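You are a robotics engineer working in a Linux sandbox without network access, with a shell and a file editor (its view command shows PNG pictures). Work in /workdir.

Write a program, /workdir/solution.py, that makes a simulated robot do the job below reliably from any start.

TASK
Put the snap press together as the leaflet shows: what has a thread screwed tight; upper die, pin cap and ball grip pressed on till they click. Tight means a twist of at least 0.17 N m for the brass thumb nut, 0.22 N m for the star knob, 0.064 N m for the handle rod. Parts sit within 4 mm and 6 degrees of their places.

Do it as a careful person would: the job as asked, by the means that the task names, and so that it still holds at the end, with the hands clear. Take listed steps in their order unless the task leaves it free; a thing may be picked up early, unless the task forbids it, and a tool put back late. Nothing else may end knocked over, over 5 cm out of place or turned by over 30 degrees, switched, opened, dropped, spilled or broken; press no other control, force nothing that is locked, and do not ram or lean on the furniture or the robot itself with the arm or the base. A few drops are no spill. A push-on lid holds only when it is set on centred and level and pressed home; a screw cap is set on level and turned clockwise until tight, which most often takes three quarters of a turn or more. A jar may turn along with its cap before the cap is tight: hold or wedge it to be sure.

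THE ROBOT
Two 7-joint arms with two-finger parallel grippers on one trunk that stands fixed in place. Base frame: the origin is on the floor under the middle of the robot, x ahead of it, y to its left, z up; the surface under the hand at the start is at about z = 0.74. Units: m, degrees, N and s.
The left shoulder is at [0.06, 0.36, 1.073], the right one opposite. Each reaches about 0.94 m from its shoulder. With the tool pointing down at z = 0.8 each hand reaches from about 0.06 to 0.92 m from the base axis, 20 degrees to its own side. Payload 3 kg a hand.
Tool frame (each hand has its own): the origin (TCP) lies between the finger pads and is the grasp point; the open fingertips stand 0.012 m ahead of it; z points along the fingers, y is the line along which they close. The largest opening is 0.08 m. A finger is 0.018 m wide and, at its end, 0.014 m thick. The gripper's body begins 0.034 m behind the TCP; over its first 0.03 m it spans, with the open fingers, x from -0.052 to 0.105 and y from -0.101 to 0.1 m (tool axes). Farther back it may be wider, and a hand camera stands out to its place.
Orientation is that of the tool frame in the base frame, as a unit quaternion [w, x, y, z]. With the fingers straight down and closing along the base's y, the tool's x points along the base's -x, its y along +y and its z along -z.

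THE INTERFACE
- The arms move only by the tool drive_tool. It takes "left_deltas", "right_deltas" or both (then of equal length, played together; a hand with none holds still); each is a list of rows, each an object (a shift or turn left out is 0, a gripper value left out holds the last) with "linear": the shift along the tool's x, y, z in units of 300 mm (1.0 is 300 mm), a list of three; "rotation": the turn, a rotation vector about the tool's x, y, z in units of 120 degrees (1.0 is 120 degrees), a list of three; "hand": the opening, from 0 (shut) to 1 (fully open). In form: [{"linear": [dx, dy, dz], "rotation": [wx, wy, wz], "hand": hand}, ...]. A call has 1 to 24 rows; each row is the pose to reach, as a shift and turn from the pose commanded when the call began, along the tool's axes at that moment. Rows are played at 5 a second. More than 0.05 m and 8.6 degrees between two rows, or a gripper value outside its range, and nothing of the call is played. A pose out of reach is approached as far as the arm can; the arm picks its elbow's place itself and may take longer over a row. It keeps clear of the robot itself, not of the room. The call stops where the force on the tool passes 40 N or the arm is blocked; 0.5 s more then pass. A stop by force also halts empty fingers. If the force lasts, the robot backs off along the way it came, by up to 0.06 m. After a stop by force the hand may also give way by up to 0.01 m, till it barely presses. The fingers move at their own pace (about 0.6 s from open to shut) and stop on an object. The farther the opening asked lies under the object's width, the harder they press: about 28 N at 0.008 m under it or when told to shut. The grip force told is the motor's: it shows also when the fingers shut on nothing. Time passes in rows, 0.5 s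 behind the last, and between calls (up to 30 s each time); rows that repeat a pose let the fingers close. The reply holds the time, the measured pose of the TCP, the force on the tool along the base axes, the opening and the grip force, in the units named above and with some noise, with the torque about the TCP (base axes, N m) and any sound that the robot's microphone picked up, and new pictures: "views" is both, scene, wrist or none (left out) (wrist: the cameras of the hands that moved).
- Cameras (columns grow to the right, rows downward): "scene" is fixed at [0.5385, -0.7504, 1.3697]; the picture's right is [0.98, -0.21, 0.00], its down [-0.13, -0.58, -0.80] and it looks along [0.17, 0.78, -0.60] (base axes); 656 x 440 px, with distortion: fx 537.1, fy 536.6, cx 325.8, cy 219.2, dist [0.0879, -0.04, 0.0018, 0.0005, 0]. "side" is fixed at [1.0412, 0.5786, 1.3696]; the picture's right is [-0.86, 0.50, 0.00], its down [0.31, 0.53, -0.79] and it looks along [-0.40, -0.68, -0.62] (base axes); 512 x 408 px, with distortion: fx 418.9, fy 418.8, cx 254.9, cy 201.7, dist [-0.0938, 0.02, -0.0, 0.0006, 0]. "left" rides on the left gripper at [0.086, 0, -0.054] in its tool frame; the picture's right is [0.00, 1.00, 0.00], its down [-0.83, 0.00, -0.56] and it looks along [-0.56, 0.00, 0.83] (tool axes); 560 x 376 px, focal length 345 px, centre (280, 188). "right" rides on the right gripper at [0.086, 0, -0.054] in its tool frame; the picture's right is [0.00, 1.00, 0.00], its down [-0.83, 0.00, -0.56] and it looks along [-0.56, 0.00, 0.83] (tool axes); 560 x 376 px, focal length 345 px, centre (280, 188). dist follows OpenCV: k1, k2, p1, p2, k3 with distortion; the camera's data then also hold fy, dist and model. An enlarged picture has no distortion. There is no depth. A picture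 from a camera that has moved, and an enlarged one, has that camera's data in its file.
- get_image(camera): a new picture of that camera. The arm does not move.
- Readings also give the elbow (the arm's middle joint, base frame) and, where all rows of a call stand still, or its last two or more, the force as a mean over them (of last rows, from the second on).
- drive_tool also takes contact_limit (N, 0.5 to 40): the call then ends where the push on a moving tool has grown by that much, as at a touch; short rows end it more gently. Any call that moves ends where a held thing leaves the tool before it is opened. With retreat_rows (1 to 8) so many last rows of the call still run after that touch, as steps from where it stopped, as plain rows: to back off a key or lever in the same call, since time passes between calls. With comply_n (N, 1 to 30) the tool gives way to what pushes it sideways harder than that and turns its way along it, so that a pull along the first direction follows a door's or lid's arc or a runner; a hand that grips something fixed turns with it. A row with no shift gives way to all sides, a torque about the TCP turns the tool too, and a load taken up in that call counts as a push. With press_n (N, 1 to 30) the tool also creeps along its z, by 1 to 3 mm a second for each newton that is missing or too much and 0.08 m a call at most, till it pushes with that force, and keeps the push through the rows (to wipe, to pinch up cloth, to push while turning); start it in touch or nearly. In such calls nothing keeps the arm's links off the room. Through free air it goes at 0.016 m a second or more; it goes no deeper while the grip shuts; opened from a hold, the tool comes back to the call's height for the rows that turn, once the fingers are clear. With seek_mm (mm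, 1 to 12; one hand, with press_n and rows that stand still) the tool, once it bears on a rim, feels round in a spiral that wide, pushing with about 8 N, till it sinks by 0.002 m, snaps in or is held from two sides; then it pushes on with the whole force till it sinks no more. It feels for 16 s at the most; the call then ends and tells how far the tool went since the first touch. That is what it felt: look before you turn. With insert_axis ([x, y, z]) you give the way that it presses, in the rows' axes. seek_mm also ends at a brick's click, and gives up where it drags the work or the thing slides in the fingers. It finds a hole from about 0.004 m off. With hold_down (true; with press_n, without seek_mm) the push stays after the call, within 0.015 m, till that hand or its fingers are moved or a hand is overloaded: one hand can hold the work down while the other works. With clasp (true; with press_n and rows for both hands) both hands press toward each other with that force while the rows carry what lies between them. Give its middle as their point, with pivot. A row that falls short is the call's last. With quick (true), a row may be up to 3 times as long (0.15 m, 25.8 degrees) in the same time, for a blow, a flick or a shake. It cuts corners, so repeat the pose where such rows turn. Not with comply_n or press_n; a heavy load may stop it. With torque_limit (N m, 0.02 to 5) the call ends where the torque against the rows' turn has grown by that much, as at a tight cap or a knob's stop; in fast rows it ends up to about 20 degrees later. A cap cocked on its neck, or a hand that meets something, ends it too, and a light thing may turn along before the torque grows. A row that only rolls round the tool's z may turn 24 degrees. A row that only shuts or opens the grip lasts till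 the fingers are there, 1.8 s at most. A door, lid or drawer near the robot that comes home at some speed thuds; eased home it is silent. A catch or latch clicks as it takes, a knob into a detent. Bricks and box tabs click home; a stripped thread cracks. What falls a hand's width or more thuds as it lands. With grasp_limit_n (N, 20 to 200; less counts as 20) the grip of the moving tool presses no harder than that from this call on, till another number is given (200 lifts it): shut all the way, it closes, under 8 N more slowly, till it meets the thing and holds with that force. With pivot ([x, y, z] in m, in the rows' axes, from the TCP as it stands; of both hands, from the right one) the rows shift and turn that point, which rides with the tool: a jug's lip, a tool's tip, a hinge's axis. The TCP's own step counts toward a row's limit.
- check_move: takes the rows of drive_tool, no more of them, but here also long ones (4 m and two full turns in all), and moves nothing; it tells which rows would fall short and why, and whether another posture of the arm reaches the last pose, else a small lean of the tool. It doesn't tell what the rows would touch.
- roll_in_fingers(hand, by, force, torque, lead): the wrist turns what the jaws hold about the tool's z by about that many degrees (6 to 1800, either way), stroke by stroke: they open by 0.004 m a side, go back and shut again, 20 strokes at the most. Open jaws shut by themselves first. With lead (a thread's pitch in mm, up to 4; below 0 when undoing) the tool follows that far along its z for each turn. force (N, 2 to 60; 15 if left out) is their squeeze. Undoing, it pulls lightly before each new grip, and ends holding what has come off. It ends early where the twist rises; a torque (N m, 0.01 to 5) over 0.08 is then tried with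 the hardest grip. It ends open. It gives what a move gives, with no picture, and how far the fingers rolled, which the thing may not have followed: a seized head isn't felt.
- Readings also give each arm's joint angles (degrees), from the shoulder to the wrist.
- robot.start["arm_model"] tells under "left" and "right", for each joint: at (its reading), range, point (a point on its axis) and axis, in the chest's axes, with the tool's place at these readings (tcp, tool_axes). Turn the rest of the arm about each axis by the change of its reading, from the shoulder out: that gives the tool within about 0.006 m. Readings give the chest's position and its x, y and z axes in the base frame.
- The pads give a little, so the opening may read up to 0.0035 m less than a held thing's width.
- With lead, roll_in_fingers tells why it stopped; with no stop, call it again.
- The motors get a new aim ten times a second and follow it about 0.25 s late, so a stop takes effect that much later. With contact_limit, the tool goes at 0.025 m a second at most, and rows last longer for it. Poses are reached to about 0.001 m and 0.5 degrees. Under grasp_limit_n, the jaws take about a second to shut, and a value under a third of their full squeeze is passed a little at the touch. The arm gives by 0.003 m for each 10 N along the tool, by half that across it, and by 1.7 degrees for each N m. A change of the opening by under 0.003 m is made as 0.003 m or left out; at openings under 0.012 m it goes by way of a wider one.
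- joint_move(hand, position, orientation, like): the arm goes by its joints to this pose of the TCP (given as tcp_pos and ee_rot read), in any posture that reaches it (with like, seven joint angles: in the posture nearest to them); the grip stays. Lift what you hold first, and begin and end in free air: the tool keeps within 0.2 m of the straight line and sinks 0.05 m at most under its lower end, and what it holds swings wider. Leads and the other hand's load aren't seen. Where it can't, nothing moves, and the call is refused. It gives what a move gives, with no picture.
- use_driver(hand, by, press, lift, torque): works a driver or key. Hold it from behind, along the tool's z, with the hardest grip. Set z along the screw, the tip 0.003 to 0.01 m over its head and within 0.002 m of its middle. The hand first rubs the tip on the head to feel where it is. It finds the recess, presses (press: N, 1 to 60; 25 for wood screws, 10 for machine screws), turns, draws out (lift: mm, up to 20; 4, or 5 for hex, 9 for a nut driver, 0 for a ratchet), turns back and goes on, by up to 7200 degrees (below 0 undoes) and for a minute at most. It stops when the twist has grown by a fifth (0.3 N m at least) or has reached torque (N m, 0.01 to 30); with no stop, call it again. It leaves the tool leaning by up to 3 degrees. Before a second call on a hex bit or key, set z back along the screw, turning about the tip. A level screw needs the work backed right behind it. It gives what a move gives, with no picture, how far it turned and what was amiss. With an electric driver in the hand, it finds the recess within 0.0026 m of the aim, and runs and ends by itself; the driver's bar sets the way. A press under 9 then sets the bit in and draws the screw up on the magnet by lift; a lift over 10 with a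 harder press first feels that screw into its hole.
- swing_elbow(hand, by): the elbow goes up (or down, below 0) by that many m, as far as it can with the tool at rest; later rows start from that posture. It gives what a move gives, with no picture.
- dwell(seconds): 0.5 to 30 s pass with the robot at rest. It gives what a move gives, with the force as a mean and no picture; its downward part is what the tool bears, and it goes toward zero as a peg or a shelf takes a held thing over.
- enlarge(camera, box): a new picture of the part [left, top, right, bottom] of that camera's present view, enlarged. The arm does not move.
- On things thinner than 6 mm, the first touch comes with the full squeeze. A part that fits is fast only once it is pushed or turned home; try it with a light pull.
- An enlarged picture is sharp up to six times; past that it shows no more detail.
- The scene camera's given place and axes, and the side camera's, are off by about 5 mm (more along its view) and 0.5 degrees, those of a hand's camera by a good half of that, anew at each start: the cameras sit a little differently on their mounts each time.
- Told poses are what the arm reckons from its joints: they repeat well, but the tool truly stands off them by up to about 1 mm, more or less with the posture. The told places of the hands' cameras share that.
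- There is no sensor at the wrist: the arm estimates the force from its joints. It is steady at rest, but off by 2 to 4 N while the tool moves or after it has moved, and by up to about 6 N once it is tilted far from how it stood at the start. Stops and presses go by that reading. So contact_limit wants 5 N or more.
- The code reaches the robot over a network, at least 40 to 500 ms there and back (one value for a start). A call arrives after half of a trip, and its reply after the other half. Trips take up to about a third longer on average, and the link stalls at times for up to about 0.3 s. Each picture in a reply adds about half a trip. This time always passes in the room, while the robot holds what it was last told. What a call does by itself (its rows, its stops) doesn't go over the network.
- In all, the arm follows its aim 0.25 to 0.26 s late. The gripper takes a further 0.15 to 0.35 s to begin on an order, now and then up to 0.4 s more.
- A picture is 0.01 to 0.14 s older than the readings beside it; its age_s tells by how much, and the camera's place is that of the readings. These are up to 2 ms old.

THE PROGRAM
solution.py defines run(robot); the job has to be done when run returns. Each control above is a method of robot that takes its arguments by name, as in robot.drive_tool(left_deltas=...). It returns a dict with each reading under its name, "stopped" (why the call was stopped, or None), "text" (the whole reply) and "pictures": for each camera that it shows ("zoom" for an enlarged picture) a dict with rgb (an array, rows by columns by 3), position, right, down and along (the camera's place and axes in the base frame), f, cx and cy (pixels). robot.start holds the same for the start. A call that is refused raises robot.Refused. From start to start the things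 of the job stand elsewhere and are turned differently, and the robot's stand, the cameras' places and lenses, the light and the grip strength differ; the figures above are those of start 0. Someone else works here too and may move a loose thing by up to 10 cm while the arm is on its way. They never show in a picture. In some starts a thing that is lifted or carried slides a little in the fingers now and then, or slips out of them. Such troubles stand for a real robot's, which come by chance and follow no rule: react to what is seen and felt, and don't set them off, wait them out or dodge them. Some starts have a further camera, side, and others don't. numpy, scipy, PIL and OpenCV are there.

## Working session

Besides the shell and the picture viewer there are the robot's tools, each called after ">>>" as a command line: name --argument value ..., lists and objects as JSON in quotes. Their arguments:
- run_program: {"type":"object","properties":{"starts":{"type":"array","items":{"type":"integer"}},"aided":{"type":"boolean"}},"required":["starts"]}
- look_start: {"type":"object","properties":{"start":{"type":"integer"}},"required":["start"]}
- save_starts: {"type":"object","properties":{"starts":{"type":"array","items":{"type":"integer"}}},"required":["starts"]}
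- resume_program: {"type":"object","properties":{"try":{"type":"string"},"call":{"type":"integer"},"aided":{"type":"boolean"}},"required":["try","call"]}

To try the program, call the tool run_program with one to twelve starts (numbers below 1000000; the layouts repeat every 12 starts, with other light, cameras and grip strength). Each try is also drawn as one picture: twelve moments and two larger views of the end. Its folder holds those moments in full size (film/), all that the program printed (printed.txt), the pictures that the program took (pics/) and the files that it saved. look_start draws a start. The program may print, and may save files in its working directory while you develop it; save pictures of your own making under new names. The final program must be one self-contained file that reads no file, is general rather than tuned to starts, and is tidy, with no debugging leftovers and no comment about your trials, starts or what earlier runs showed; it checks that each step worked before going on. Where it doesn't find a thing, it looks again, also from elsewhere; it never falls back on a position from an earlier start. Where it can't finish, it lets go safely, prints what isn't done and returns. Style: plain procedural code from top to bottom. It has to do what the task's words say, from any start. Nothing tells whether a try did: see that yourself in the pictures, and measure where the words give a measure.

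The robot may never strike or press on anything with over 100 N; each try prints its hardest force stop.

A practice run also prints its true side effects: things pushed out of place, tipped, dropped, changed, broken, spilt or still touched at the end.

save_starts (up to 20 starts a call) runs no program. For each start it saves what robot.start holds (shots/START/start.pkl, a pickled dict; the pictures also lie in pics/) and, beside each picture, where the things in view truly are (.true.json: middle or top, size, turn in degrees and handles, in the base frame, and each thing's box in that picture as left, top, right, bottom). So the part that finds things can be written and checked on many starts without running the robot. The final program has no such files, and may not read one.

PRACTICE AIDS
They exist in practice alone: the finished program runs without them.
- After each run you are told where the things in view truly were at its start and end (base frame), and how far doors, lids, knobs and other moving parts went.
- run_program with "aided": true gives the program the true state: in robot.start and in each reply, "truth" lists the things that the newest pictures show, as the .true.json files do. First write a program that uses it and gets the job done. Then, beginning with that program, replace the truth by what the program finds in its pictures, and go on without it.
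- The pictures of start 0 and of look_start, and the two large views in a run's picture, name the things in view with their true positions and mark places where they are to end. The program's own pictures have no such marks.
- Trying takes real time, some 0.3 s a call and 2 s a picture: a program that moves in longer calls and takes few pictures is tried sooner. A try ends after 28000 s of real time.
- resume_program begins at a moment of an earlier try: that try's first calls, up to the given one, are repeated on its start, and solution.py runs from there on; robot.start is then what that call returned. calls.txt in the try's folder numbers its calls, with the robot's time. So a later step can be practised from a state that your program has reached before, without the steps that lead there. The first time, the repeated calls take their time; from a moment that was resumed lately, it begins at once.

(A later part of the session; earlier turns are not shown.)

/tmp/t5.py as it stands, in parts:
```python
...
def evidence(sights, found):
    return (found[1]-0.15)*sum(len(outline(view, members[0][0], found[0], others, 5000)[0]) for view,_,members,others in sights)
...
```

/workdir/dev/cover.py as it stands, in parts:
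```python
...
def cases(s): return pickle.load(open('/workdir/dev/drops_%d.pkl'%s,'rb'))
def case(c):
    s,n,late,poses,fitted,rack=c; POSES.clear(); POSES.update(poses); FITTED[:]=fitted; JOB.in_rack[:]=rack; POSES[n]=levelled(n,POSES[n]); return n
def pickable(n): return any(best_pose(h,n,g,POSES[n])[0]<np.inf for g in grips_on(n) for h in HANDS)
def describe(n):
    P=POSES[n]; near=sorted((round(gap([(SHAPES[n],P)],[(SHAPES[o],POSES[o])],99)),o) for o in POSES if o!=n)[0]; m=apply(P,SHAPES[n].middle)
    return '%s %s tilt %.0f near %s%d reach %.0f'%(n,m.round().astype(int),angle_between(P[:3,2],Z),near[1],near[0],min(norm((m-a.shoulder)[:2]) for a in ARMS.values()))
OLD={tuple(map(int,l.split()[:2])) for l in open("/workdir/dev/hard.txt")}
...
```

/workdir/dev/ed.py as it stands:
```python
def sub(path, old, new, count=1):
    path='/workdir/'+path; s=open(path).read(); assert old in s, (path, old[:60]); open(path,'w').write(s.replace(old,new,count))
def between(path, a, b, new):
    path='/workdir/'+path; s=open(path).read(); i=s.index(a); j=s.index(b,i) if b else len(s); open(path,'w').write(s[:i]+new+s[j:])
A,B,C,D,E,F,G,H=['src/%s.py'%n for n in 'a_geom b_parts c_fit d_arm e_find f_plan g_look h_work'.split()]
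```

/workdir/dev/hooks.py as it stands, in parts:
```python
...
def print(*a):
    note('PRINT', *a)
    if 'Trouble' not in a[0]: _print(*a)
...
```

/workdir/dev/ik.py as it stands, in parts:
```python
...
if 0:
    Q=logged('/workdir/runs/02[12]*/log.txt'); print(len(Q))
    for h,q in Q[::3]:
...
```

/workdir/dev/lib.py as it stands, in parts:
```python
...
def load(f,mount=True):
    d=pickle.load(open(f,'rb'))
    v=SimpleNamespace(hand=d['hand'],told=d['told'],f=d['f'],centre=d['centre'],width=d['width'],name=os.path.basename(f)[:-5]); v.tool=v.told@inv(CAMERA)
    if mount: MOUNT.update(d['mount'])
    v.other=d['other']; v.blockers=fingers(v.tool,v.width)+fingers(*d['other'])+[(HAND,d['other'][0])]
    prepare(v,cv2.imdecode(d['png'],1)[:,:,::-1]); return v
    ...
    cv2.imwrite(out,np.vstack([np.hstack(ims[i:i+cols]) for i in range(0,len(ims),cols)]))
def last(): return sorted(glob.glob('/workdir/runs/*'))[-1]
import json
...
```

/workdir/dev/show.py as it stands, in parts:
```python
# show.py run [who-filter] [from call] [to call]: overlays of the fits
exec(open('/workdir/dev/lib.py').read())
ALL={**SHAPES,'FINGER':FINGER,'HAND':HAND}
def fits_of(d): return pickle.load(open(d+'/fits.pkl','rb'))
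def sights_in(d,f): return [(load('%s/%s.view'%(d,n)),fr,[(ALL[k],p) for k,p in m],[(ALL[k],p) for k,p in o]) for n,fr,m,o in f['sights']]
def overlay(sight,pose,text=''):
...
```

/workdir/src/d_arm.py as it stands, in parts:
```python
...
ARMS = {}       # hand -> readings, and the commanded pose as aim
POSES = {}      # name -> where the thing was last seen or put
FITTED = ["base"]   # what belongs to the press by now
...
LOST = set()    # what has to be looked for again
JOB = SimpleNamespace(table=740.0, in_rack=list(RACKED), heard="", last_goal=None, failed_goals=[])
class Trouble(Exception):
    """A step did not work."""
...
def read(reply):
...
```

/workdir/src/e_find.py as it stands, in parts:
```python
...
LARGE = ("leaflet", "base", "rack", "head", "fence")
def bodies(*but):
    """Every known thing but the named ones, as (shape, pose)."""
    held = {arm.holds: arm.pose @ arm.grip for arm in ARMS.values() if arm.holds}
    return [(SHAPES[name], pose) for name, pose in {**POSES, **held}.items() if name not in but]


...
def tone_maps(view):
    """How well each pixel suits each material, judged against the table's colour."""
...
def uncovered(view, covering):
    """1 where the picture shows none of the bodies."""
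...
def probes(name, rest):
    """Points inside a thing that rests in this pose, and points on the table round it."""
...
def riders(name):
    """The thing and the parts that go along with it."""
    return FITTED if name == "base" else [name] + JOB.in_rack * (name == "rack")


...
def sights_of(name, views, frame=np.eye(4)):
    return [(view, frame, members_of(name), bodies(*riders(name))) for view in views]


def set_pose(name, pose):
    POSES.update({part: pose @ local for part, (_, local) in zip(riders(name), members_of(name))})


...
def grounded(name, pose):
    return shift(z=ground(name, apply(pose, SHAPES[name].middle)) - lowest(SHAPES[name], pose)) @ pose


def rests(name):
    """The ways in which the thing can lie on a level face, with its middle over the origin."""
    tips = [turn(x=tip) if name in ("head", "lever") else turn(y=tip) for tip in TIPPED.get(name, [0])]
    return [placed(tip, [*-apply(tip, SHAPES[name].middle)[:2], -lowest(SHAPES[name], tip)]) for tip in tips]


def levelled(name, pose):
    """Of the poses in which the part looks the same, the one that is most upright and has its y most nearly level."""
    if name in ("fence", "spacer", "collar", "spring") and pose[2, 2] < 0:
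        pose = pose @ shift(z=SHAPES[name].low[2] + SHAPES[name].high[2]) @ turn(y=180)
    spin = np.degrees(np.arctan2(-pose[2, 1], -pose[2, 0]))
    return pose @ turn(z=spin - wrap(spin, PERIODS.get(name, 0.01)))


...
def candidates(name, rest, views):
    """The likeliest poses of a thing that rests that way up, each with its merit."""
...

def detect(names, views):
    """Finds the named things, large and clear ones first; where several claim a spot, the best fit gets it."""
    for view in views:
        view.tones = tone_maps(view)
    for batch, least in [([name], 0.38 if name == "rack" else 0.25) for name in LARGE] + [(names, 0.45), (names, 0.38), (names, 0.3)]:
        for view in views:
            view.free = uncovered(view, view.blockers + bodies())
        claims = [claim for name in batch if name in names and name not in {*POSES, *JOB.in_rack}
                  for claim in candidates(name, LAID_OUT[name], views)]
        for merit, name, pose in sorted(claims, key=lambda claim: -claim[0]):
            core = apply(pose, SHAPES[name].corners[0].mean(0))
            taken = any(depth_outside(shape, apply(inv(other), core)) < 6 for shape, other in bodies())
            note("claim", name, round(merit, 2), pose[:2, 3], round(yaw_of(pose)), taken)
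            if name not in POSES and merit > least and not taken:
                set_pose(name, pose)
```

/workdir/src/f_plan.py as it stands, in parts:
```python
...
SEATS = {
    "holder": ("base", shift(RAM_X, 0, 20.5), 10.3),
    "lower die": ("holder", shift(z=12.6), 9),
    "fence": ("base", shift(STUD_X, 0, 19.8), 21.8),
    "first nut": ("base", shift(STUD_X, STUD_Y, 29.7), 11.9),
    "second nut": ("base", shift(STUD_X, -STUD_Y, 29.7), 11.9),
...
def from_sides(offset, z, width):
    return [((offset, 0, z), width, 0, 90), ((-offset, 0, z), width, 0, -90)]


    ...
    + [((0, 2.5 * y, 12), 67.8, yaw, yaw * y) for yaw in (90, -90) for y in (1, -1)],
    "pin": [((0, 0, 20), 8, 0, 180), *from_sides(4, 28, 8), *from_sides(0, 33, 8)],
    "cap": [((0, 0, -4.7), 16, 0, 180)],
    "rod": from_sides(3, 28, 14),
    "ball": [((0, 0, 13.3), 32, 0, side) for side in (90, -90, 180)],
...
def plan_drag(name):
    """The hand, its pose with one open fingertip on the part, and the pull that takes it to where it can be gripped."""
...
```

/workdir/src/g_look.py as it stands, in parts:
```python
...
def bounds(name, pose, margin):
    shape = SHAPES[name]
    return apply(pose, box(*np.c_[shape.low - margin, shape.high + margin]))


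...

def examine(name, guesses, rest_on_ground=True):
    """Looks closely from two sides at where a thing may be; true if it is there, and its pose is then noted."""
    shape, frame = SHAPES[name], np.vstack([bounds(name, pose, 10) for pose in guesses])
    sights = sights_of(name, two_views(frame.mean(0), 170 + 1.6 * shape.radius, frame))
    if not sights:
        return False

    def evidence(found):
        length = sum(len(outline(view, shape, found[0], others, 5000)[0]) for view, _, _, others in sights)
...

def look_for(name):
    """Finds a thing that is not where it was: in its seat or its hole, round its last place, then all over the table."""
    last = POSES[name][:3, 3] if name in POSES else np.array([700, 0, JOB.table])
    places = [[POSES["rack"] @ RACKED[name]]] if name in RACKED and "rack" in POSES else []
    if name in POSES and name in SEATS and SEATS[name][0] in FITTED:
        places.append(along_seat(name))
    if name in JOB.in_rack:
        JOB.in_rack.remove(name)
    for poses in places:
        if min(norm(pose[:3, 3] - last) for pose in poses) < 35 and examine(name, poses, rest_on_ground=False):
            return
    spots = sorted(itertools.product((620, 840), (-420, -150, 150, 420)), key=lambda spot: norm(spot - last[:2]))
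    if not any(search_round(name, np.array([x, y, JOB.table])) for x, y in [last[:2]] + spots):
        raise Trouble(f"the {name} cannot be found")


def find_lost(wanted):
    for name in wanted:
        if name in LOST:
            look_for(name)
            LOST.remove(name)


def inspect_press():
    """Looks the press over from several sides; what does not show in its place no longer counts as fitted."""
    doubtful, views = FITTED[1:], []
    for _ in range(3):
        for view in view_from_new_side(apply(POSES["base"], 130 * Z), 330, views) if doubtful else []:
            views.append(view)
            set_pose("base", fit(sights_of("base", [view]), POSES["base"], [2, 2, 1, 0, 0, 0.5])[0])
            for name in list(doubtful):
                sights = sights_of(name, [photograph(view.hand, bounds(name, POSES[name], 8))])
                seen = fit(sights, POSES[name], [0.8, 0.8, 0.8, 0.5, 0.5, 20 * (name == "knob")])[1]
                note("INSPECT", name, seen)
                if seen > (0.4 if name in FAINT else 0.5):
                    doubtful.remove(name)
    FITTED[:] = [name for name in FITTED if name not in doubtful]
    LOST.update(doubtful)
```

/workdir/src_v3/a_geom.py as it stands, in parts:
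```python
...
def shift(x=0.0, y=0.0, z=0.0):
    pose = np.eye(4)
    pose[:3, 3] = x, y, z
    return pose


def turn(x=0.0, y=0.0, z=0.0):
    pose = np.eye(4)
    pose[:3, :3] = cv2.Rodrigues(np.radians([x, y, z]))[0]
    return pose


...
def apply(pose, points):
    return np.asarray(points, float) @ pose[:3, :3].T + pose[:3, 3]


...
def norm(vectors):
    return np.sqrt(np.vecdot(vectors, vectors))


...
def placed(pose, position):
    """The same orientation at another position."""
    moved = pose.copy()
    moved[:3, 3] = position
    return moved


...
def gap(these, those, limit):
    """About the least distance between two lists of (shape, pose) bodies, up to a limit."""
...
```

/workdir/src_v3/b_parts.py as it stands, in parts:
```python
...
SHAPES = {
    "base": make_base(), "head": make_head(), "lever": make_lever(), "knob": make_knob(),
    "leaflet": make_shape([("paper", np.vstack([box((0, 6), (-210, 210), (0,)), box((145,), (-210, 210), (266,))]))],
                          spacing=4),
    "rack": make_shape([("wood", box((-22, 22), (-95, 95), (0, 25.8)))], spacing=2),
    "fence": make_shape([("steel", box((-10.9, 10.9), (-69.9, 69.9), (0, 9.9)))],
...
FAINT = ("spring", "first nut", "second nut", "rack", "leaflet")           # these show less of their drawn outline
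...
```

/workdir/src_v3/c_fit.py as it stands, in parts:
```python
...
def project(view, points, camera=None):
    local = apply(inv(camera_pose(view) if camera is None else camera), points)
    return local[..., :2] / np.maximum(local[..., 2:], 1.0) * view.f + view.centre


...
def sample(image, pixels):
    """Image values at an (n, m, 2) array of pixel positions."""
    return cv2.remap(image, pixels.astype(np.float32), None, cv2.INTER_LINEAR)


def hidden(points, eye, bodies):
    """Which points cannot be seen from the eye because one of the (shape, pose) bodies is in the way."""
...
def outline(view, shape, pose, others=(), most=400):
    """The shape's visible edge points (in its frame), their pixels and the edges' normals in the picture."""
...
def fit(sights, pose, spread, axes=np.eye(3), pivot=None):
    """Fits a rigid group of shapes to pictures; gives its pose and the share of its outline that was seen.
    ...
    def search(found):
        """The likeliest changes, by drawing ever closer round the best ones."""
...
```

```bash
cd /workdir; python3 - <<'E'
exec(open('dev/ed.py').read())
sub(E,'''def detect(names, views):''','''def evidence(sights, found, chance=0.3):
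    """The length of outline that a fit explains, beyond the share that edges would match by chance."""
    pose, seen = found
    return (seen - chance) * sum(len(outline(view, members[0][0], pose, others, 5000)[0])
                                 for view, _, members, others in sights)


def tumble(name, sights, guesses):
    """The best fit of a part that may lean on other things, by drawing poses ever closer round the best ones."""
    shape, draw, best = SHAPES[name], np.random.default_rng(0), []
    for width, count in (1, 120), (0.45, 50), (0.2, 20):
        for pose in itertools.islice(itertools.cycle(guesses), count):
            step, middle = draw.normal(size=6) * width * draw.uniform(0.2, 1.3), apply(pose, shape.middle)
            start = shift(*(middle + step[:3] * shape.radius / 4)) @ turn(*(35 * step[3:])) @ shift(*-middle) @ pose
            if width == 1:
                start = grounded(name, start)
                while not gap([(shape, shift(z=3) @ start)], bodies(name), 1):
                    start = shift(z=4) @ start
            found = fit(sights, start, np.repeat([3 + shape.radius / 8, 12], 3) * np.sqrt(width))
            best.append((evidence(sights, found, 0.15), found))
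        best = sorted(best, key=lambda rated: -rated[0])[:5]
        guesses = [pose for _, (pose, _) in best]
    return best[0][1]


def has_its_tone(name, pose, views):
    """Tells if enough of the thing would be in sight at that pose, and in its own colour."""
    inside, total = probes(name, pose)[0], 0
    for view in views:
        shown = ~hidden(inside, view.told[:3, 3], view.blockers + bodies(*riders(name)))
        total += (sample(view.tones[SHAPES[name].tones[0]], project(view, inside)[None])[0] * shown).mean()
    note("tone", name, total)
    return total > 0.4


def detect(names, views):''')
between(G,'''def examine(name, guesses''','''def look_for(name):''','''def examine(name, guesses, loose):
    """Looks closely from two sides at where a thing may be; gives its pose, or None if it is not there."""
    frame, least = np.vstack([bounds(name, pose, 10) for pose in guesses]), 0.36 if name in FAINT else 0.45
    sights = sights_of(name, two_views(frame.mean(0), 170 + 1.6 * SHAPES[name].radius, frame))
    if not sights:
        return None

    def view_by_view(found):
        """Rates a pose anew, leaving each view its own small error."""
        shares = [fit([sight], found[0], [0.6, 0.6, 0.6, 0, 0, 0])[1] for sight in sights]
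        return found[0], np.mean([share for share in shares if share] or 0)

    rating = functools.partial(evidence, sights)
    fits = [fit(sights, pose, [3, 3, 1.5, 0, 0, 12 * (period_of(name, pose) > 1)]) for pose in guesses]
    fits = sorted(map(view_by_view, sorted(fits, key=rating)[-6:]), key=rating)[-4:]
    askew = view_by_view(max((fit(sights, pose, [3, 3, 4, 8, 8, 8]) for pose, _ in fits), key=rating))
    pose, seen = fits[-1]
    if loose and name in SEATS and max(seen, askew[1]) < least + 0.1:
        askew = view_by_view(tumble(name, sights, [pose for pose, _ in fits]))
    note("examine", name, [(f[1], round(rating(f)), f[0][:3, 2]) for f in [fits[-1], askew]], pose[:3, 3])
    if askew[1] > max(seen + 0.12, least + 0.05):
        return levelled(name, askew[0])
    if loose and abs(grounded(name, pose) - pose).max() < 3:
        pose = grounded(name, pose)
    return levelled(name, pose) if seen > least else None


def search_round(name, spot):
    """Looks for a thing, lying any way up, round a spot on the table; gives its pose or None."""
    views = two_views(spot, 350)
    for view in views:
        view.tones = tone_maps(view)
        view.tones["ground"] = np.maximum(view.tones["ground"], view.tones["green"] * (name not in LARGE))
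        view.free = uncovered(view, view.blockers + bodies(*riders(name), *["base", "rack"] * (name not in LARGE)))
    claims = [claim for rest in rests(name) for claim in candidates(name, rest, views)] if views else []
    claims.sort(key=lambda claim: -claim[0])
    tried = []
    for merit, _, pose in claims:
        middle = apply(pose, SHAPES[name].middle)
        note("claim", name, merit, middle, pose[:3, 2])
        if merit > 0.25 and len(tried) < 3 and all(norm(middle - other) > 15 for other in tried):
            tried.append(middle)
            guesses = [grounded(name, shift(*middle) @ turn(z=yaw) @ rest) for rest in rests(name)
                       for yaw in range(0, period_of(name, rest), 30) if name not in LARGE]
            pose = examine(name, guesses + [pose, pose @ turn(z=180)], loose=True)
            if pose is not None and has_its_tone(name, pose, views):
                return pose
    if views and name in SEATS:
        guesses = [pose for _, _, pose in claims[:4]] + [shift(*spot) @ placed(POSES.get(name, np.eye(4)), 0)]
        pose, seen = tumble(name, sights_of(name, views), guesses)
        note("tumbled", name, seen, pose[:3, 3], pose[:3, 2])
        if seen > 0.4 and has_its_tone(name, pose, views):
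            return examine(name, [pose], loose=True)
    return None


''')
between(G,'''    for poses in places:
        if min(norm''','''def inspect_press''','''    spots = sorted(itertools.product((620, 840), (-420, -150, 150, 420)), key=lambda spot: norm(spot - last[:2]))
    looks = itertools.chain(
        (examine(name, poses, loose=False) for poses in places if min(norm(pose[:3, 3] - last) for pose in poses) < 35),
        (search_round(name, np.array([x, y, JOB.table])) for x, y in [last[:2]] + spots))
    for pose in looks:
        if pose is not None:
            return pose
    raise Trouble(f"the {name} cannot be found")


def find_lost(wanted):
    for name in wanted:
        if name in LOST:
            set_pose(name, look_for(name))
            LOST.remove(name)


''')
sub(E,'''    spin = np.degrees(np.arctan2(-pose[2, 1], -pose[2, 0]))
''','''    spin = np.degrees(np.arctan2(-pose[2, 1], 1e-6 - pose[2, 0]))
''')
E
cat > dev/episodes.py <<'E'
# replays recorded loose searches with the present examine / tone check
exec(open('/workdir/dev/lib.py').read())
import re
N=[]
def note(*a): N.append(a)
for d in sorted(sum((glob.glob('/workdir/runs/'+a+'*') for a in sys.argv[1:]),[])):
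    pics=[]; stn=None; wide=None; done=set(); claims=[]
    for l in open(d+'/log.txt'):
        w=l.split()
        if len(w)<3: continue
        if w[1]=='pic': pics.append(w[2])
        if w[1]=='STATE': stn='_'.join(w[2:]); wide=None
        if w[1]=='PLAN': wide=None
        if w[1]=='claim' and stn and pics[-2:]!=globals().get('close'): wide=pics[-2:]
        if w[1]=='examine' and wide:
            close=pics[-2:]; name=re.search(r'examine (.*?) \(',l).group(1); p=np.array(l[l.rindex('[')+1:l.rindex(']')].split(),float); old=re.search(r'\(\((\S+)',l).group(1)
            key=(name,*(p//25)[:2])
            if key in done: continue
            done.add(key)
            st=pickle.load(open(d+'/state_%s.pkl'%stn,'rb')); POSES.clear(); POSES.update(st['POSES']); FITTED[:]=st['FITTED']; ARMS.update(st['ARMS']); vars(JOB).update(st['JOB'])
            for a in ARMS.values(): a.holds=None
            W=[load(d+'/%s.view'%n) for n in wide]; C=[load(d+'/%s.view'%n) for n in close]
            for v in W: v.tones=tone_maps(v)
            two_views=lambda *a: C
            G=[f['pose'] for f in pickle.load(open(d+'/fits.pkl','rb')) if f['call']==int(w[0].split('|')[0]) and len(f['sights'])==2 and f['spread'][2]==1.5]
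            N.clear(); t=time.time(); pose=examine(name,G,True)
            if pose is not None: has_its_tone(name,pose,W)
            print(d[-12:],w[0],name,p.round(),old,[(round(float(f[0]),2),f[1]) for f in N[0][2]],None if pose is None else '%.2f'%N[-1][2],flush=True)
E
export OMP_NUM_THREADS=1; python3 dev/episodes.py 037_start4 037_start7 033 034 > /tmp/e1.txt 2>&1 & python3 dev/episodes.py 037_start1 036 > /tmp/e2.txt 2>&1; wait; cat /tmp/e1.txt /tmp/e2.txt | sed 's/  */ /g; s/_start/_/'
```

```text
033_126 82|139 rack [ 796. -183. 738.] 0.48 [(0.57, 201), (0.58, 211)] 1.19
033_126 90|148 lower die [ 790. -112. 756.] 0.57 [(0.57, 78), (0.65, 107)] 1.60
033_126 773|1351 pin [615. -81. 741.] 0.59 [(0.6, 182), (0.6, 181)] 1.72
033_127 257|511 second nut [595. 78. 753.] 0.13 [(0.23, -31), (0.29, -4)] None
033_127 283|556 second nut [730. -91. 744.] 0.12 [(0.14, -67), (0.4, 40)] None
033_127 310|596 second nut [749. -58. 765.] 0.15 [(0.22, -30), (0.46, 86)] 0.81
033_127 360|660 second nut [743. -45. 768.] 0.42 [(0.57, 116), (0.57, 118)] 0.00
033_127 559|1010 knob [570. 139. 740.] 0.66 [(0.73, 231), (0.73, 231)] 1.90
034_128 372|776 knob [771. 323. 740.] 0.78 [(0.78, 295), (0.8, 304)] 1.91
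034_128 562|1186 spring [857. 323. 739.] 0.57 [(0.57, 139), (0.59, 149)] 1.59
034_128 837|1643 pin [600. -26. 741.] 0.60 [(0.6, 194), (0.6, 194)] 1.73
034_129 294|662 collar [931. 243. 740.] 0.60 [(0.6, 156), (0.6, 163)] 1.87
034_129 352|776 collar [931. 250. 741.] 0.60 [(0.6, 159), (0.62, 171)] 1.88
034_129 380|833 collar [890. 249. 741.] 0.58 [(0.58, 147), (0.59, 154)] 1.88
034_129 906|1853 pin [664. -26. 745.] 0.65 [(0.65, 217), (0.65, 211)] 1.74
s/037_4 56|93 lower die [ 824. -179. 766.] 0.57 [(0.57, 79), (0.65, 104)] 1.65
s/037_4 242|466 spacer [839. 93. 739.] 0.90 [(0.9, 363), (0.67, 240)] 1.92
s/037_4 313|585 head [681. 103. 740.] 0.74 [(0.74, 884), (0.75, 892)] 1.96
s/037_4 377|685 collar [890. 47. 740.] 0.64 [(0.64, 201), (0.66, 211)] 1.12
s/037_4 427|762 spring [687. 106. 740.] 0.47 [(0.47, 85), (0.45, 74)] 1.83
s/037_4 480|841 ram [683. 298. 746.] 0.31 [(0.31, 4), (0.64, 304)] 1.83
s/037_4 502|870 ram [680. 608. 745.] 0.26 [(0.26, -35), (0.31, 12)] None
s/037_4 511|884 ram [675. 305. 748.] 0.29 [(0.29, -6), (0.41, 98)] None
s/037_4 534|918 ram [820. 608. 746.] 0.26 [(0.26, -36), (0.3, -3)] None
s/037_4 596|1002 ram [650. 230. 747.] 0.26 [(0.26, -28), (0.68, 342)] 1.74
s/037_4 625|1043 ram [802. 643. 752.] 0.19 [(0.19, -96), (0.36, 52)] None
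s/037_4 654|1083 ram [663. -63. 768.] 0.23 [(0.23, -60), (0.29, -7)] None
s/037_4 674|1112 ram [ 530. -468. 738.] 0.22 [(0.22, -77), (0.3, -3)] None
s/037_4 684|1127 ram [ 845. -274. 771.] 0.28 [(0.28, -15), (0.58, 122)] 0.10
s/037_7 97|149 lower die [ 762. -109. 740.] 0.50 [(0.5, 65), (0.54, 80)] 1.85
s/037_7 331|590 spacer [816. 126. 740.] 0.91 [(0.91, 360), (0.89, 349)] 1.95
s/037_7 482|805 head [761. -0. 888.] 0.17 [(0.17, -263), (0.3, 3)] None
036_132 218|461 spacer [909. 123. 739.] 0.88 [(0.88, 424), (0.88, 425)] 1.93
036_134 211|435 spacer [734. 157. 739.] 0.95 [(0.95, 476), (0.95, 477)] 1.80
036_140 206|443 base [770. -13. 739.] 0.69 [(0.69, 754), (0.69, 760)] 1.53
036_140 898|1622 rod [661. -41. 746.] 0.63 [(0.63, 226), (0.62, 217)] 1.82
/037_11 164|338 second nut [ 665. -120. 739.] 0.51 [(0.51, 91), (0.49, 84)] 1.96
/037_11 274|591 spacer [601. 84. 754.] 0.89 [(0.89, 335), (0.89, 341)] 1.96
/037_11 794|1414 first nut [715. 62. 770.] 0.16 [(0.16, -68), (0.27, -18)] None
/037_14 127|185 fence [625. -38. 741.] 0.83 [(0.83, 609), (0.83, 613)] 1.90
/037_14 182|255 first nut [ 643. -180. 746.] 0.41 [(0.41, 49), (0.52, 104)] 1.89
/037_14 303|492 second nut [ 659. -135. 741.] 0.53 [(0.53, 105), (0.57, 123)] 1.99
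/037_14 387|660 spacer [721. 37. 775.] 0.22 [(0.22, -32), (0.81, 344)] 1.86
/037_14 459|758 spacer [1006. -402. 753.] 0.21 [(0.21, -23), (0.35, 15)] None
/037_14 610|949 spacer [953. 182. 753.] 0.04 [(0.04, -147), (0.42, 10)] None
/037_14 616|954 spacer [970. 163. 754.] 0.04 [(0.04, -151), (0.23, -18)] None
/037_14 664|1018 spacer [1077. -406. 755.] 0.62 [(0.62, 41), (0.95, 86)] 0.59
```

```bash
cd /workdir; awk -F'|' '$1+0>=212 && $1+0<=385' runs/033_start127/log.txt | grep -E 'examine|TROUBLE|stroke|stopped|press|hold' | sed -E 's/  +/ /g; s/\) \(0\.[0-9]+ -?[0-9]+ \[[^]]*\]//g' | cut -c1-170;  awk -F'|' '$1+0>=344 && $1+0<=360' runs/033_start127/log.txt | grep -E ' pic |claim' | head -5;
```

```text
212|439 ~~stroke 1440 [-0.81 0.6 0.11] ()
213|443 ~~stroke 1560 [-0.01 0.1 0.44] ()
214|447 ~~stroke 1680 [0.49 0.7 0.97] ()
215|451 ~~stroke 1800 [0.09 0.4 0.91] ()
216|455 ~~stroke 1920 [0.19 0.3 0.74] ()
217|459 ~~stroke 2040 [-0.41 0.2 0.17] ()
218|461 > drive_tool {'quick': True} stops so far: 1, the hardest at 40 N | stopped in row 5 (right hand): the force on the tool passed its limit at 40 N (the readings ar
218|461 ~~stroke 2160 [0. 0. 0.] ()
218|461 PRINT Trouble: the hand was stopped while it turned the second nut.
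218|461 TROUBLE the hand was stopped while it turned the second nut
230|474 examine second nut ((0.43 12 [0. 0. 1.])) [742.79 -45.19 768.36]
257|511 examine second nut ((0.13 -121 [1. 0.08 0. ])) [594.58 78.29 753.32]
283|556 examine second nut ((0.12 -117 [ 0.57 -0.45 0.69])) [730.05 -90.92 743.9 ]
291|568 examine second nut ((0.29 -42 [0.06 1. 0. ])) [737.24 -76.08 770.5 ]
310|596 examine second nut ((0.15 -74 [0.03 0.73 0.69])) [749.45 -58.45 764.53]
344|642 TROUBLE the second nut cannot be found
360|660 examine second nut ((0.42 9 [0. 0. 1.])) [742.99 -45.19 768.22]
379|689 examine second nut ((0.27 -42 [0. 0. 1.])) [740.72 -44.7 762.32]
379|689 hold second nut -7 [ 0.05 0.11 -0.99] [-0.38 -0.92 -0.12]
385|700 press base 0.63 [ 0.02 -0.31 -0.09] [-0.14 -0.06 -0.23]
344|642 pic p057 left
355|654 pic p058 right
360|660 pic p059 right
```

```bash
cd /workdir; python3 - <<'E'
exec(open('dev/ed.py').read())
sub(E,'return total > 0.4','return total > 0.7')
sub(G,'max(seen + 0.12, least + 0.05)','max(seen + 0.1, 0.5)')
sub(F,'''"rod": from_sides(3, 28, 14),''','''"rod": [hold for z in (28, 10, 55) for hold in from_sides(2.7, z, 14)],''')
sub(F,'''*from_sides(4, 28, 8), *from_sides(0, 33, 8)],''','''*from_sides(4, 28, 8), *from_sides(0, 33, 8), *from_sides(5.2, 9, 8)],''')
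E
grep HARD /tmp/c.txt > dev/hard.txt
cat > dev/dragcover.py <<'E'
import sys; A4=sys.argv[1:]; __name__='v'
exec(open('/workdir/dev/cover.py').read())
for k,(s,i) in enumerate(sorted(OLD)):
    if k%2!=int(A4[0]): continue
    c=cases(s)[i]; n=case(c); d=describe(n); t=time.time(); res='stuck'
    for j in range(4):
        if pickable(n): res='ok%d'%j; break
        if j==3: break
        try: h,tool,pull=plan_drag(n); POSES[n]=shift(*pull)@POSES[n]; POSES[n]=grounded(n,POSES[n])
        except Trouble as e: res=str(e)[-12:]; break
    print(res,s,i,'L' if c[2] else 'e',d,'t%.0f'%(time.time()-t),flush=True)
E
cat > dev/dragcover.sh <<'E'
export OMP_NUM_THREADS=1; cd /workdir; python3 dev/dragcover.py 0 > /tmp/c1.txt & python3 dev/dragcover.py 1 > /tmp/c2.txt; wait; cat /tmp/c1.txt /tmp/c2.txt > /tmp/d.txt; grep ^ok /tmp/d.txt | awk '{print $1,$4}' | sort | uniq -c; grep -v ^ok /tmp/d.txt | sort | sed 's/  */ /g; s/tilt /t/; s/near //; s/reach \([0-9]\{3\}\)/r\1/'
E
time bash dev/dragcover.sh
```

```text
      2 ok0 L
      2 ok0 e
     12 ok1 L
     17 ok1 e
      1 ok2 L
      1 ok3 e
 drawn clear 7 11 L fence [737 6 780] t68 base0 r764 t2
out of reach 1 59 L cap [749 -29 768] t90 base0 r765 t6
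out of reach 10 55 L pin [698 -15 766] t85 base0 r725 t10
out of reach 5 52 e pin [ 820 -271 746] t85 rack0 r765 t4
out of reach 7 59 L cap [769 8 768] t90 base0 r792 t5
out of reach 8 59 L cap [1011 -62 748] t90 ball99 r997 t2
out of reach 9 55 L cap [796 158 777] t90 fence0 r764 t17
stuck 0 51 L lever [657 -21 766] t73 base0 r687 t19
stuck 11 11 L fence [ 623 -118 752] t29 first nut0 r613 t13
stuck 11 52 e pin [ 880 -251 746] t85 rack16 r828 t111
stuck 2 11 L fence [645 -22 751] t90 base0 r676 t16
stuck 5 10 e fence [742 -10 771] t90 base0 r767 t8
stuck 6 51 L lever [610 71 755] t162 base48 r622 t17
real	5m9.717s
user	7m35.343s
sys	0m0.415s
```

```bash
cd /workdir; wc -l src/*.py; cat dev/build.sh; cat dev/full.py; cat dev/hooks.py; cat dev/sum.sh
```

```text
   188 src/a_geom.py
   119 src/b_parts.py
   158 src/c_fit.py
   164 src/d_arm.py
   221 src/e_find.py
   530 src/f_plan.py
   241 src/g_look.py
   416 src/h_work.py
    32 src/i_run.py
  2069 total
#!/bin/bash
# build.sh experiment.py [state.pkl]
cd /workdir; cat src/*.py dev/hooks.py $1 > solution.py
if [ -n "$2" ]; then python3 -c "
import pickle,sys
b=open('$2','rb').read(); print('resume at call',pickle.loads(b)['call'],file=sys.stderr); print('STATE =',repr(b))" >> solution.py; fi
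python3 -m py_compile solution.py

def work(robot):
    if not STATE: return real_run(robot)
    for a in ARMS.values(): a.refuge = []
    assemble(); attempt(inspect_press); assemble()
    for hand in HANDS: attempt(stand_clear, hand)


# ---- development hooks
import pickle, time, traceback, os
np.set_printoptions(precision=2, suppress=True, linewidth=200)
_N = SimpleNamespace(pic=0, call=0, t=0.0)
def six(T): return np.r_[T[:3, 3], rotvec(T)]
def _f(a):
    if isinstance(a, (float, np.floating)): return '%.2f' % a
    if isinstance(a, (tuple, list)): return '(' + ' '.join(map(_f, a)) + ')'
    return str(a)
def note(*a):
    open('log.txt', 'a').write('%d|%.0f ' % (_N.call, _N.t) + ' '.join(map(_f, a)) + '\n')
_view_of = view_of
def view_of(hand, picture):
    v = _view_of(hand, picture)
    _N.pic += 1
    o = ARMS[OTHER[hand]]
    v.name = 'p%03d' % _N.pic
    pickle.dump(dict(hand=hand, told=v.told, f=v.f, centre=v.centre, width=v.width, other=(o.pose, o.width), mount=dict(MOUNT),
                     png=cv2.imencode('.png', v.image.astype(np.uint8)[:, :, ::-1])[1]), open(v.name + '.view', 'wb'))
    note('pic', v.name, hand)
    return v
_fit = fit
_FITS = []
def _key(shape): return next((n for n, s in {**SHAPES, 'FINGER': FINGER, 'HAND': HAND}.items() if s is shape), None)
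def fit(sights, pose, spread, *a, **k):
    r = _fit(sights, pose, spread, *a, **k)
    who = traceback.extract_stack()[-2].name
    if who not in ('candidates', 'calibrate', 'match_cameras'):
        _FITS.append(dict(who=who, call=_N.call, sights=[(v.name, fr, [(_key(s), p) for s, p in m], [(_key(s), p) for s, p in o]) for v, fr, m, o in sights],
                          pose=pose, spread=spread, a=a, k=k, result=r))
    return r
def extra(r):
    return ' | '.join(l for l in r['text'].split('\n') if l and not l.startswith(('left_', 'right_', 'chest', 'time_s')) and 'joints allow' not in l)
class Spy:
    def __init__(s, robot): s.r = robot; s.start = robot.start; s.Refused = robot.Refused
    def __getattr__(s, n):
        def call(**k):
            _N.call += 1
            r = getattr(s.r, n)(**k)
            _N.t = r.get('time_s', _N.t); _N.last = r
            if n not in ('get_image', 'enlarge', 'check_move') and extra(r): note('  >', n, {a: b for a, b in k.items() if 'deltas' not in a and 'axis' not in a}, extra(r)[:400])
            return r
        return call
def save(tag):
    pickle.dump(_FITS, open('fits.pkl', 'wb'))
    st = dict(FAST=FAST, LOST=LOST, POSES=POSES, FITTED=FITTED, MOUNT=MOUNT, ARMS=ARMS, JOB={k: v for k, v in vars(JOB).items() if k != 'robot'}, call=_N.call, pic=_N.pic)
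    pickle.dump(st, open('state_%s.pkl' % tag.replace(' ', '_'), 'wb')); note('STATE', tag)
def restore(robot, st):
    JOB.robot = robot; FAST.update(st['FAST']); LOST.update(st['LOST']); POSES.update(st['POSES']); FITTED[:] = st['FITTED']; MOUNT.update(st['MOUNT']); ARMS.update(st['ARMS'])
    vars(JOB).update(st['JOB']); _N.call = st['call']; _N.pic = st['pic']; read(robot.start)
STATE = None
real_run = run
_install = install
def install(name, regrip):
    _install(name, regrip); save(name)
_print = print
def print(*a):
    note('PRINT', *a)
    if 'Trouble' not in a[0]: _print(*a)
def run(robot):
    robot = Spy(robot)
    try:
        if STATE: restore(robot, pickle.loads(STATE))
        work(robot)
    except Exception:
        note(traceback.format_exc()); print(traceback.format_exc()[-80:])
    save('end')
_TN={'press base':'base','die holder':'holder','cupped lower die':'lower die','cloth fence':'fence','square spacer':'spacer','press head':'head','clamp collar':'collar','return spring':'spring','press ram':'ram','lever block':'lever','pivot pin':'pin','brass thumb nut':'nut','star knob':'knob','brass upper die':'upper die','pin cap':'cap'}
def TRUTH(r,name):
    return [(np.array(t['centre'])*1000,t['yaw'],t['tilt']) for t in r.get('truth',[]) if name.endswith(_TN.get(t['name'],'?'))]
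#!/bin/bash
# sum.sh runprefix : troubles and timing
for d in /workdir/runs/$1*; do echo "== $(basename $d): $(grep -c STATE $d/log.txt) states, end $(grep STATE $d/log.txt | tail -2 | tr '\n' ' ')"; grep -h -E "TROUBLE|Traceback|Error|crack|thud|While back" $d/log.txt | cut -c1-160 | head -${2:-12}; done
```

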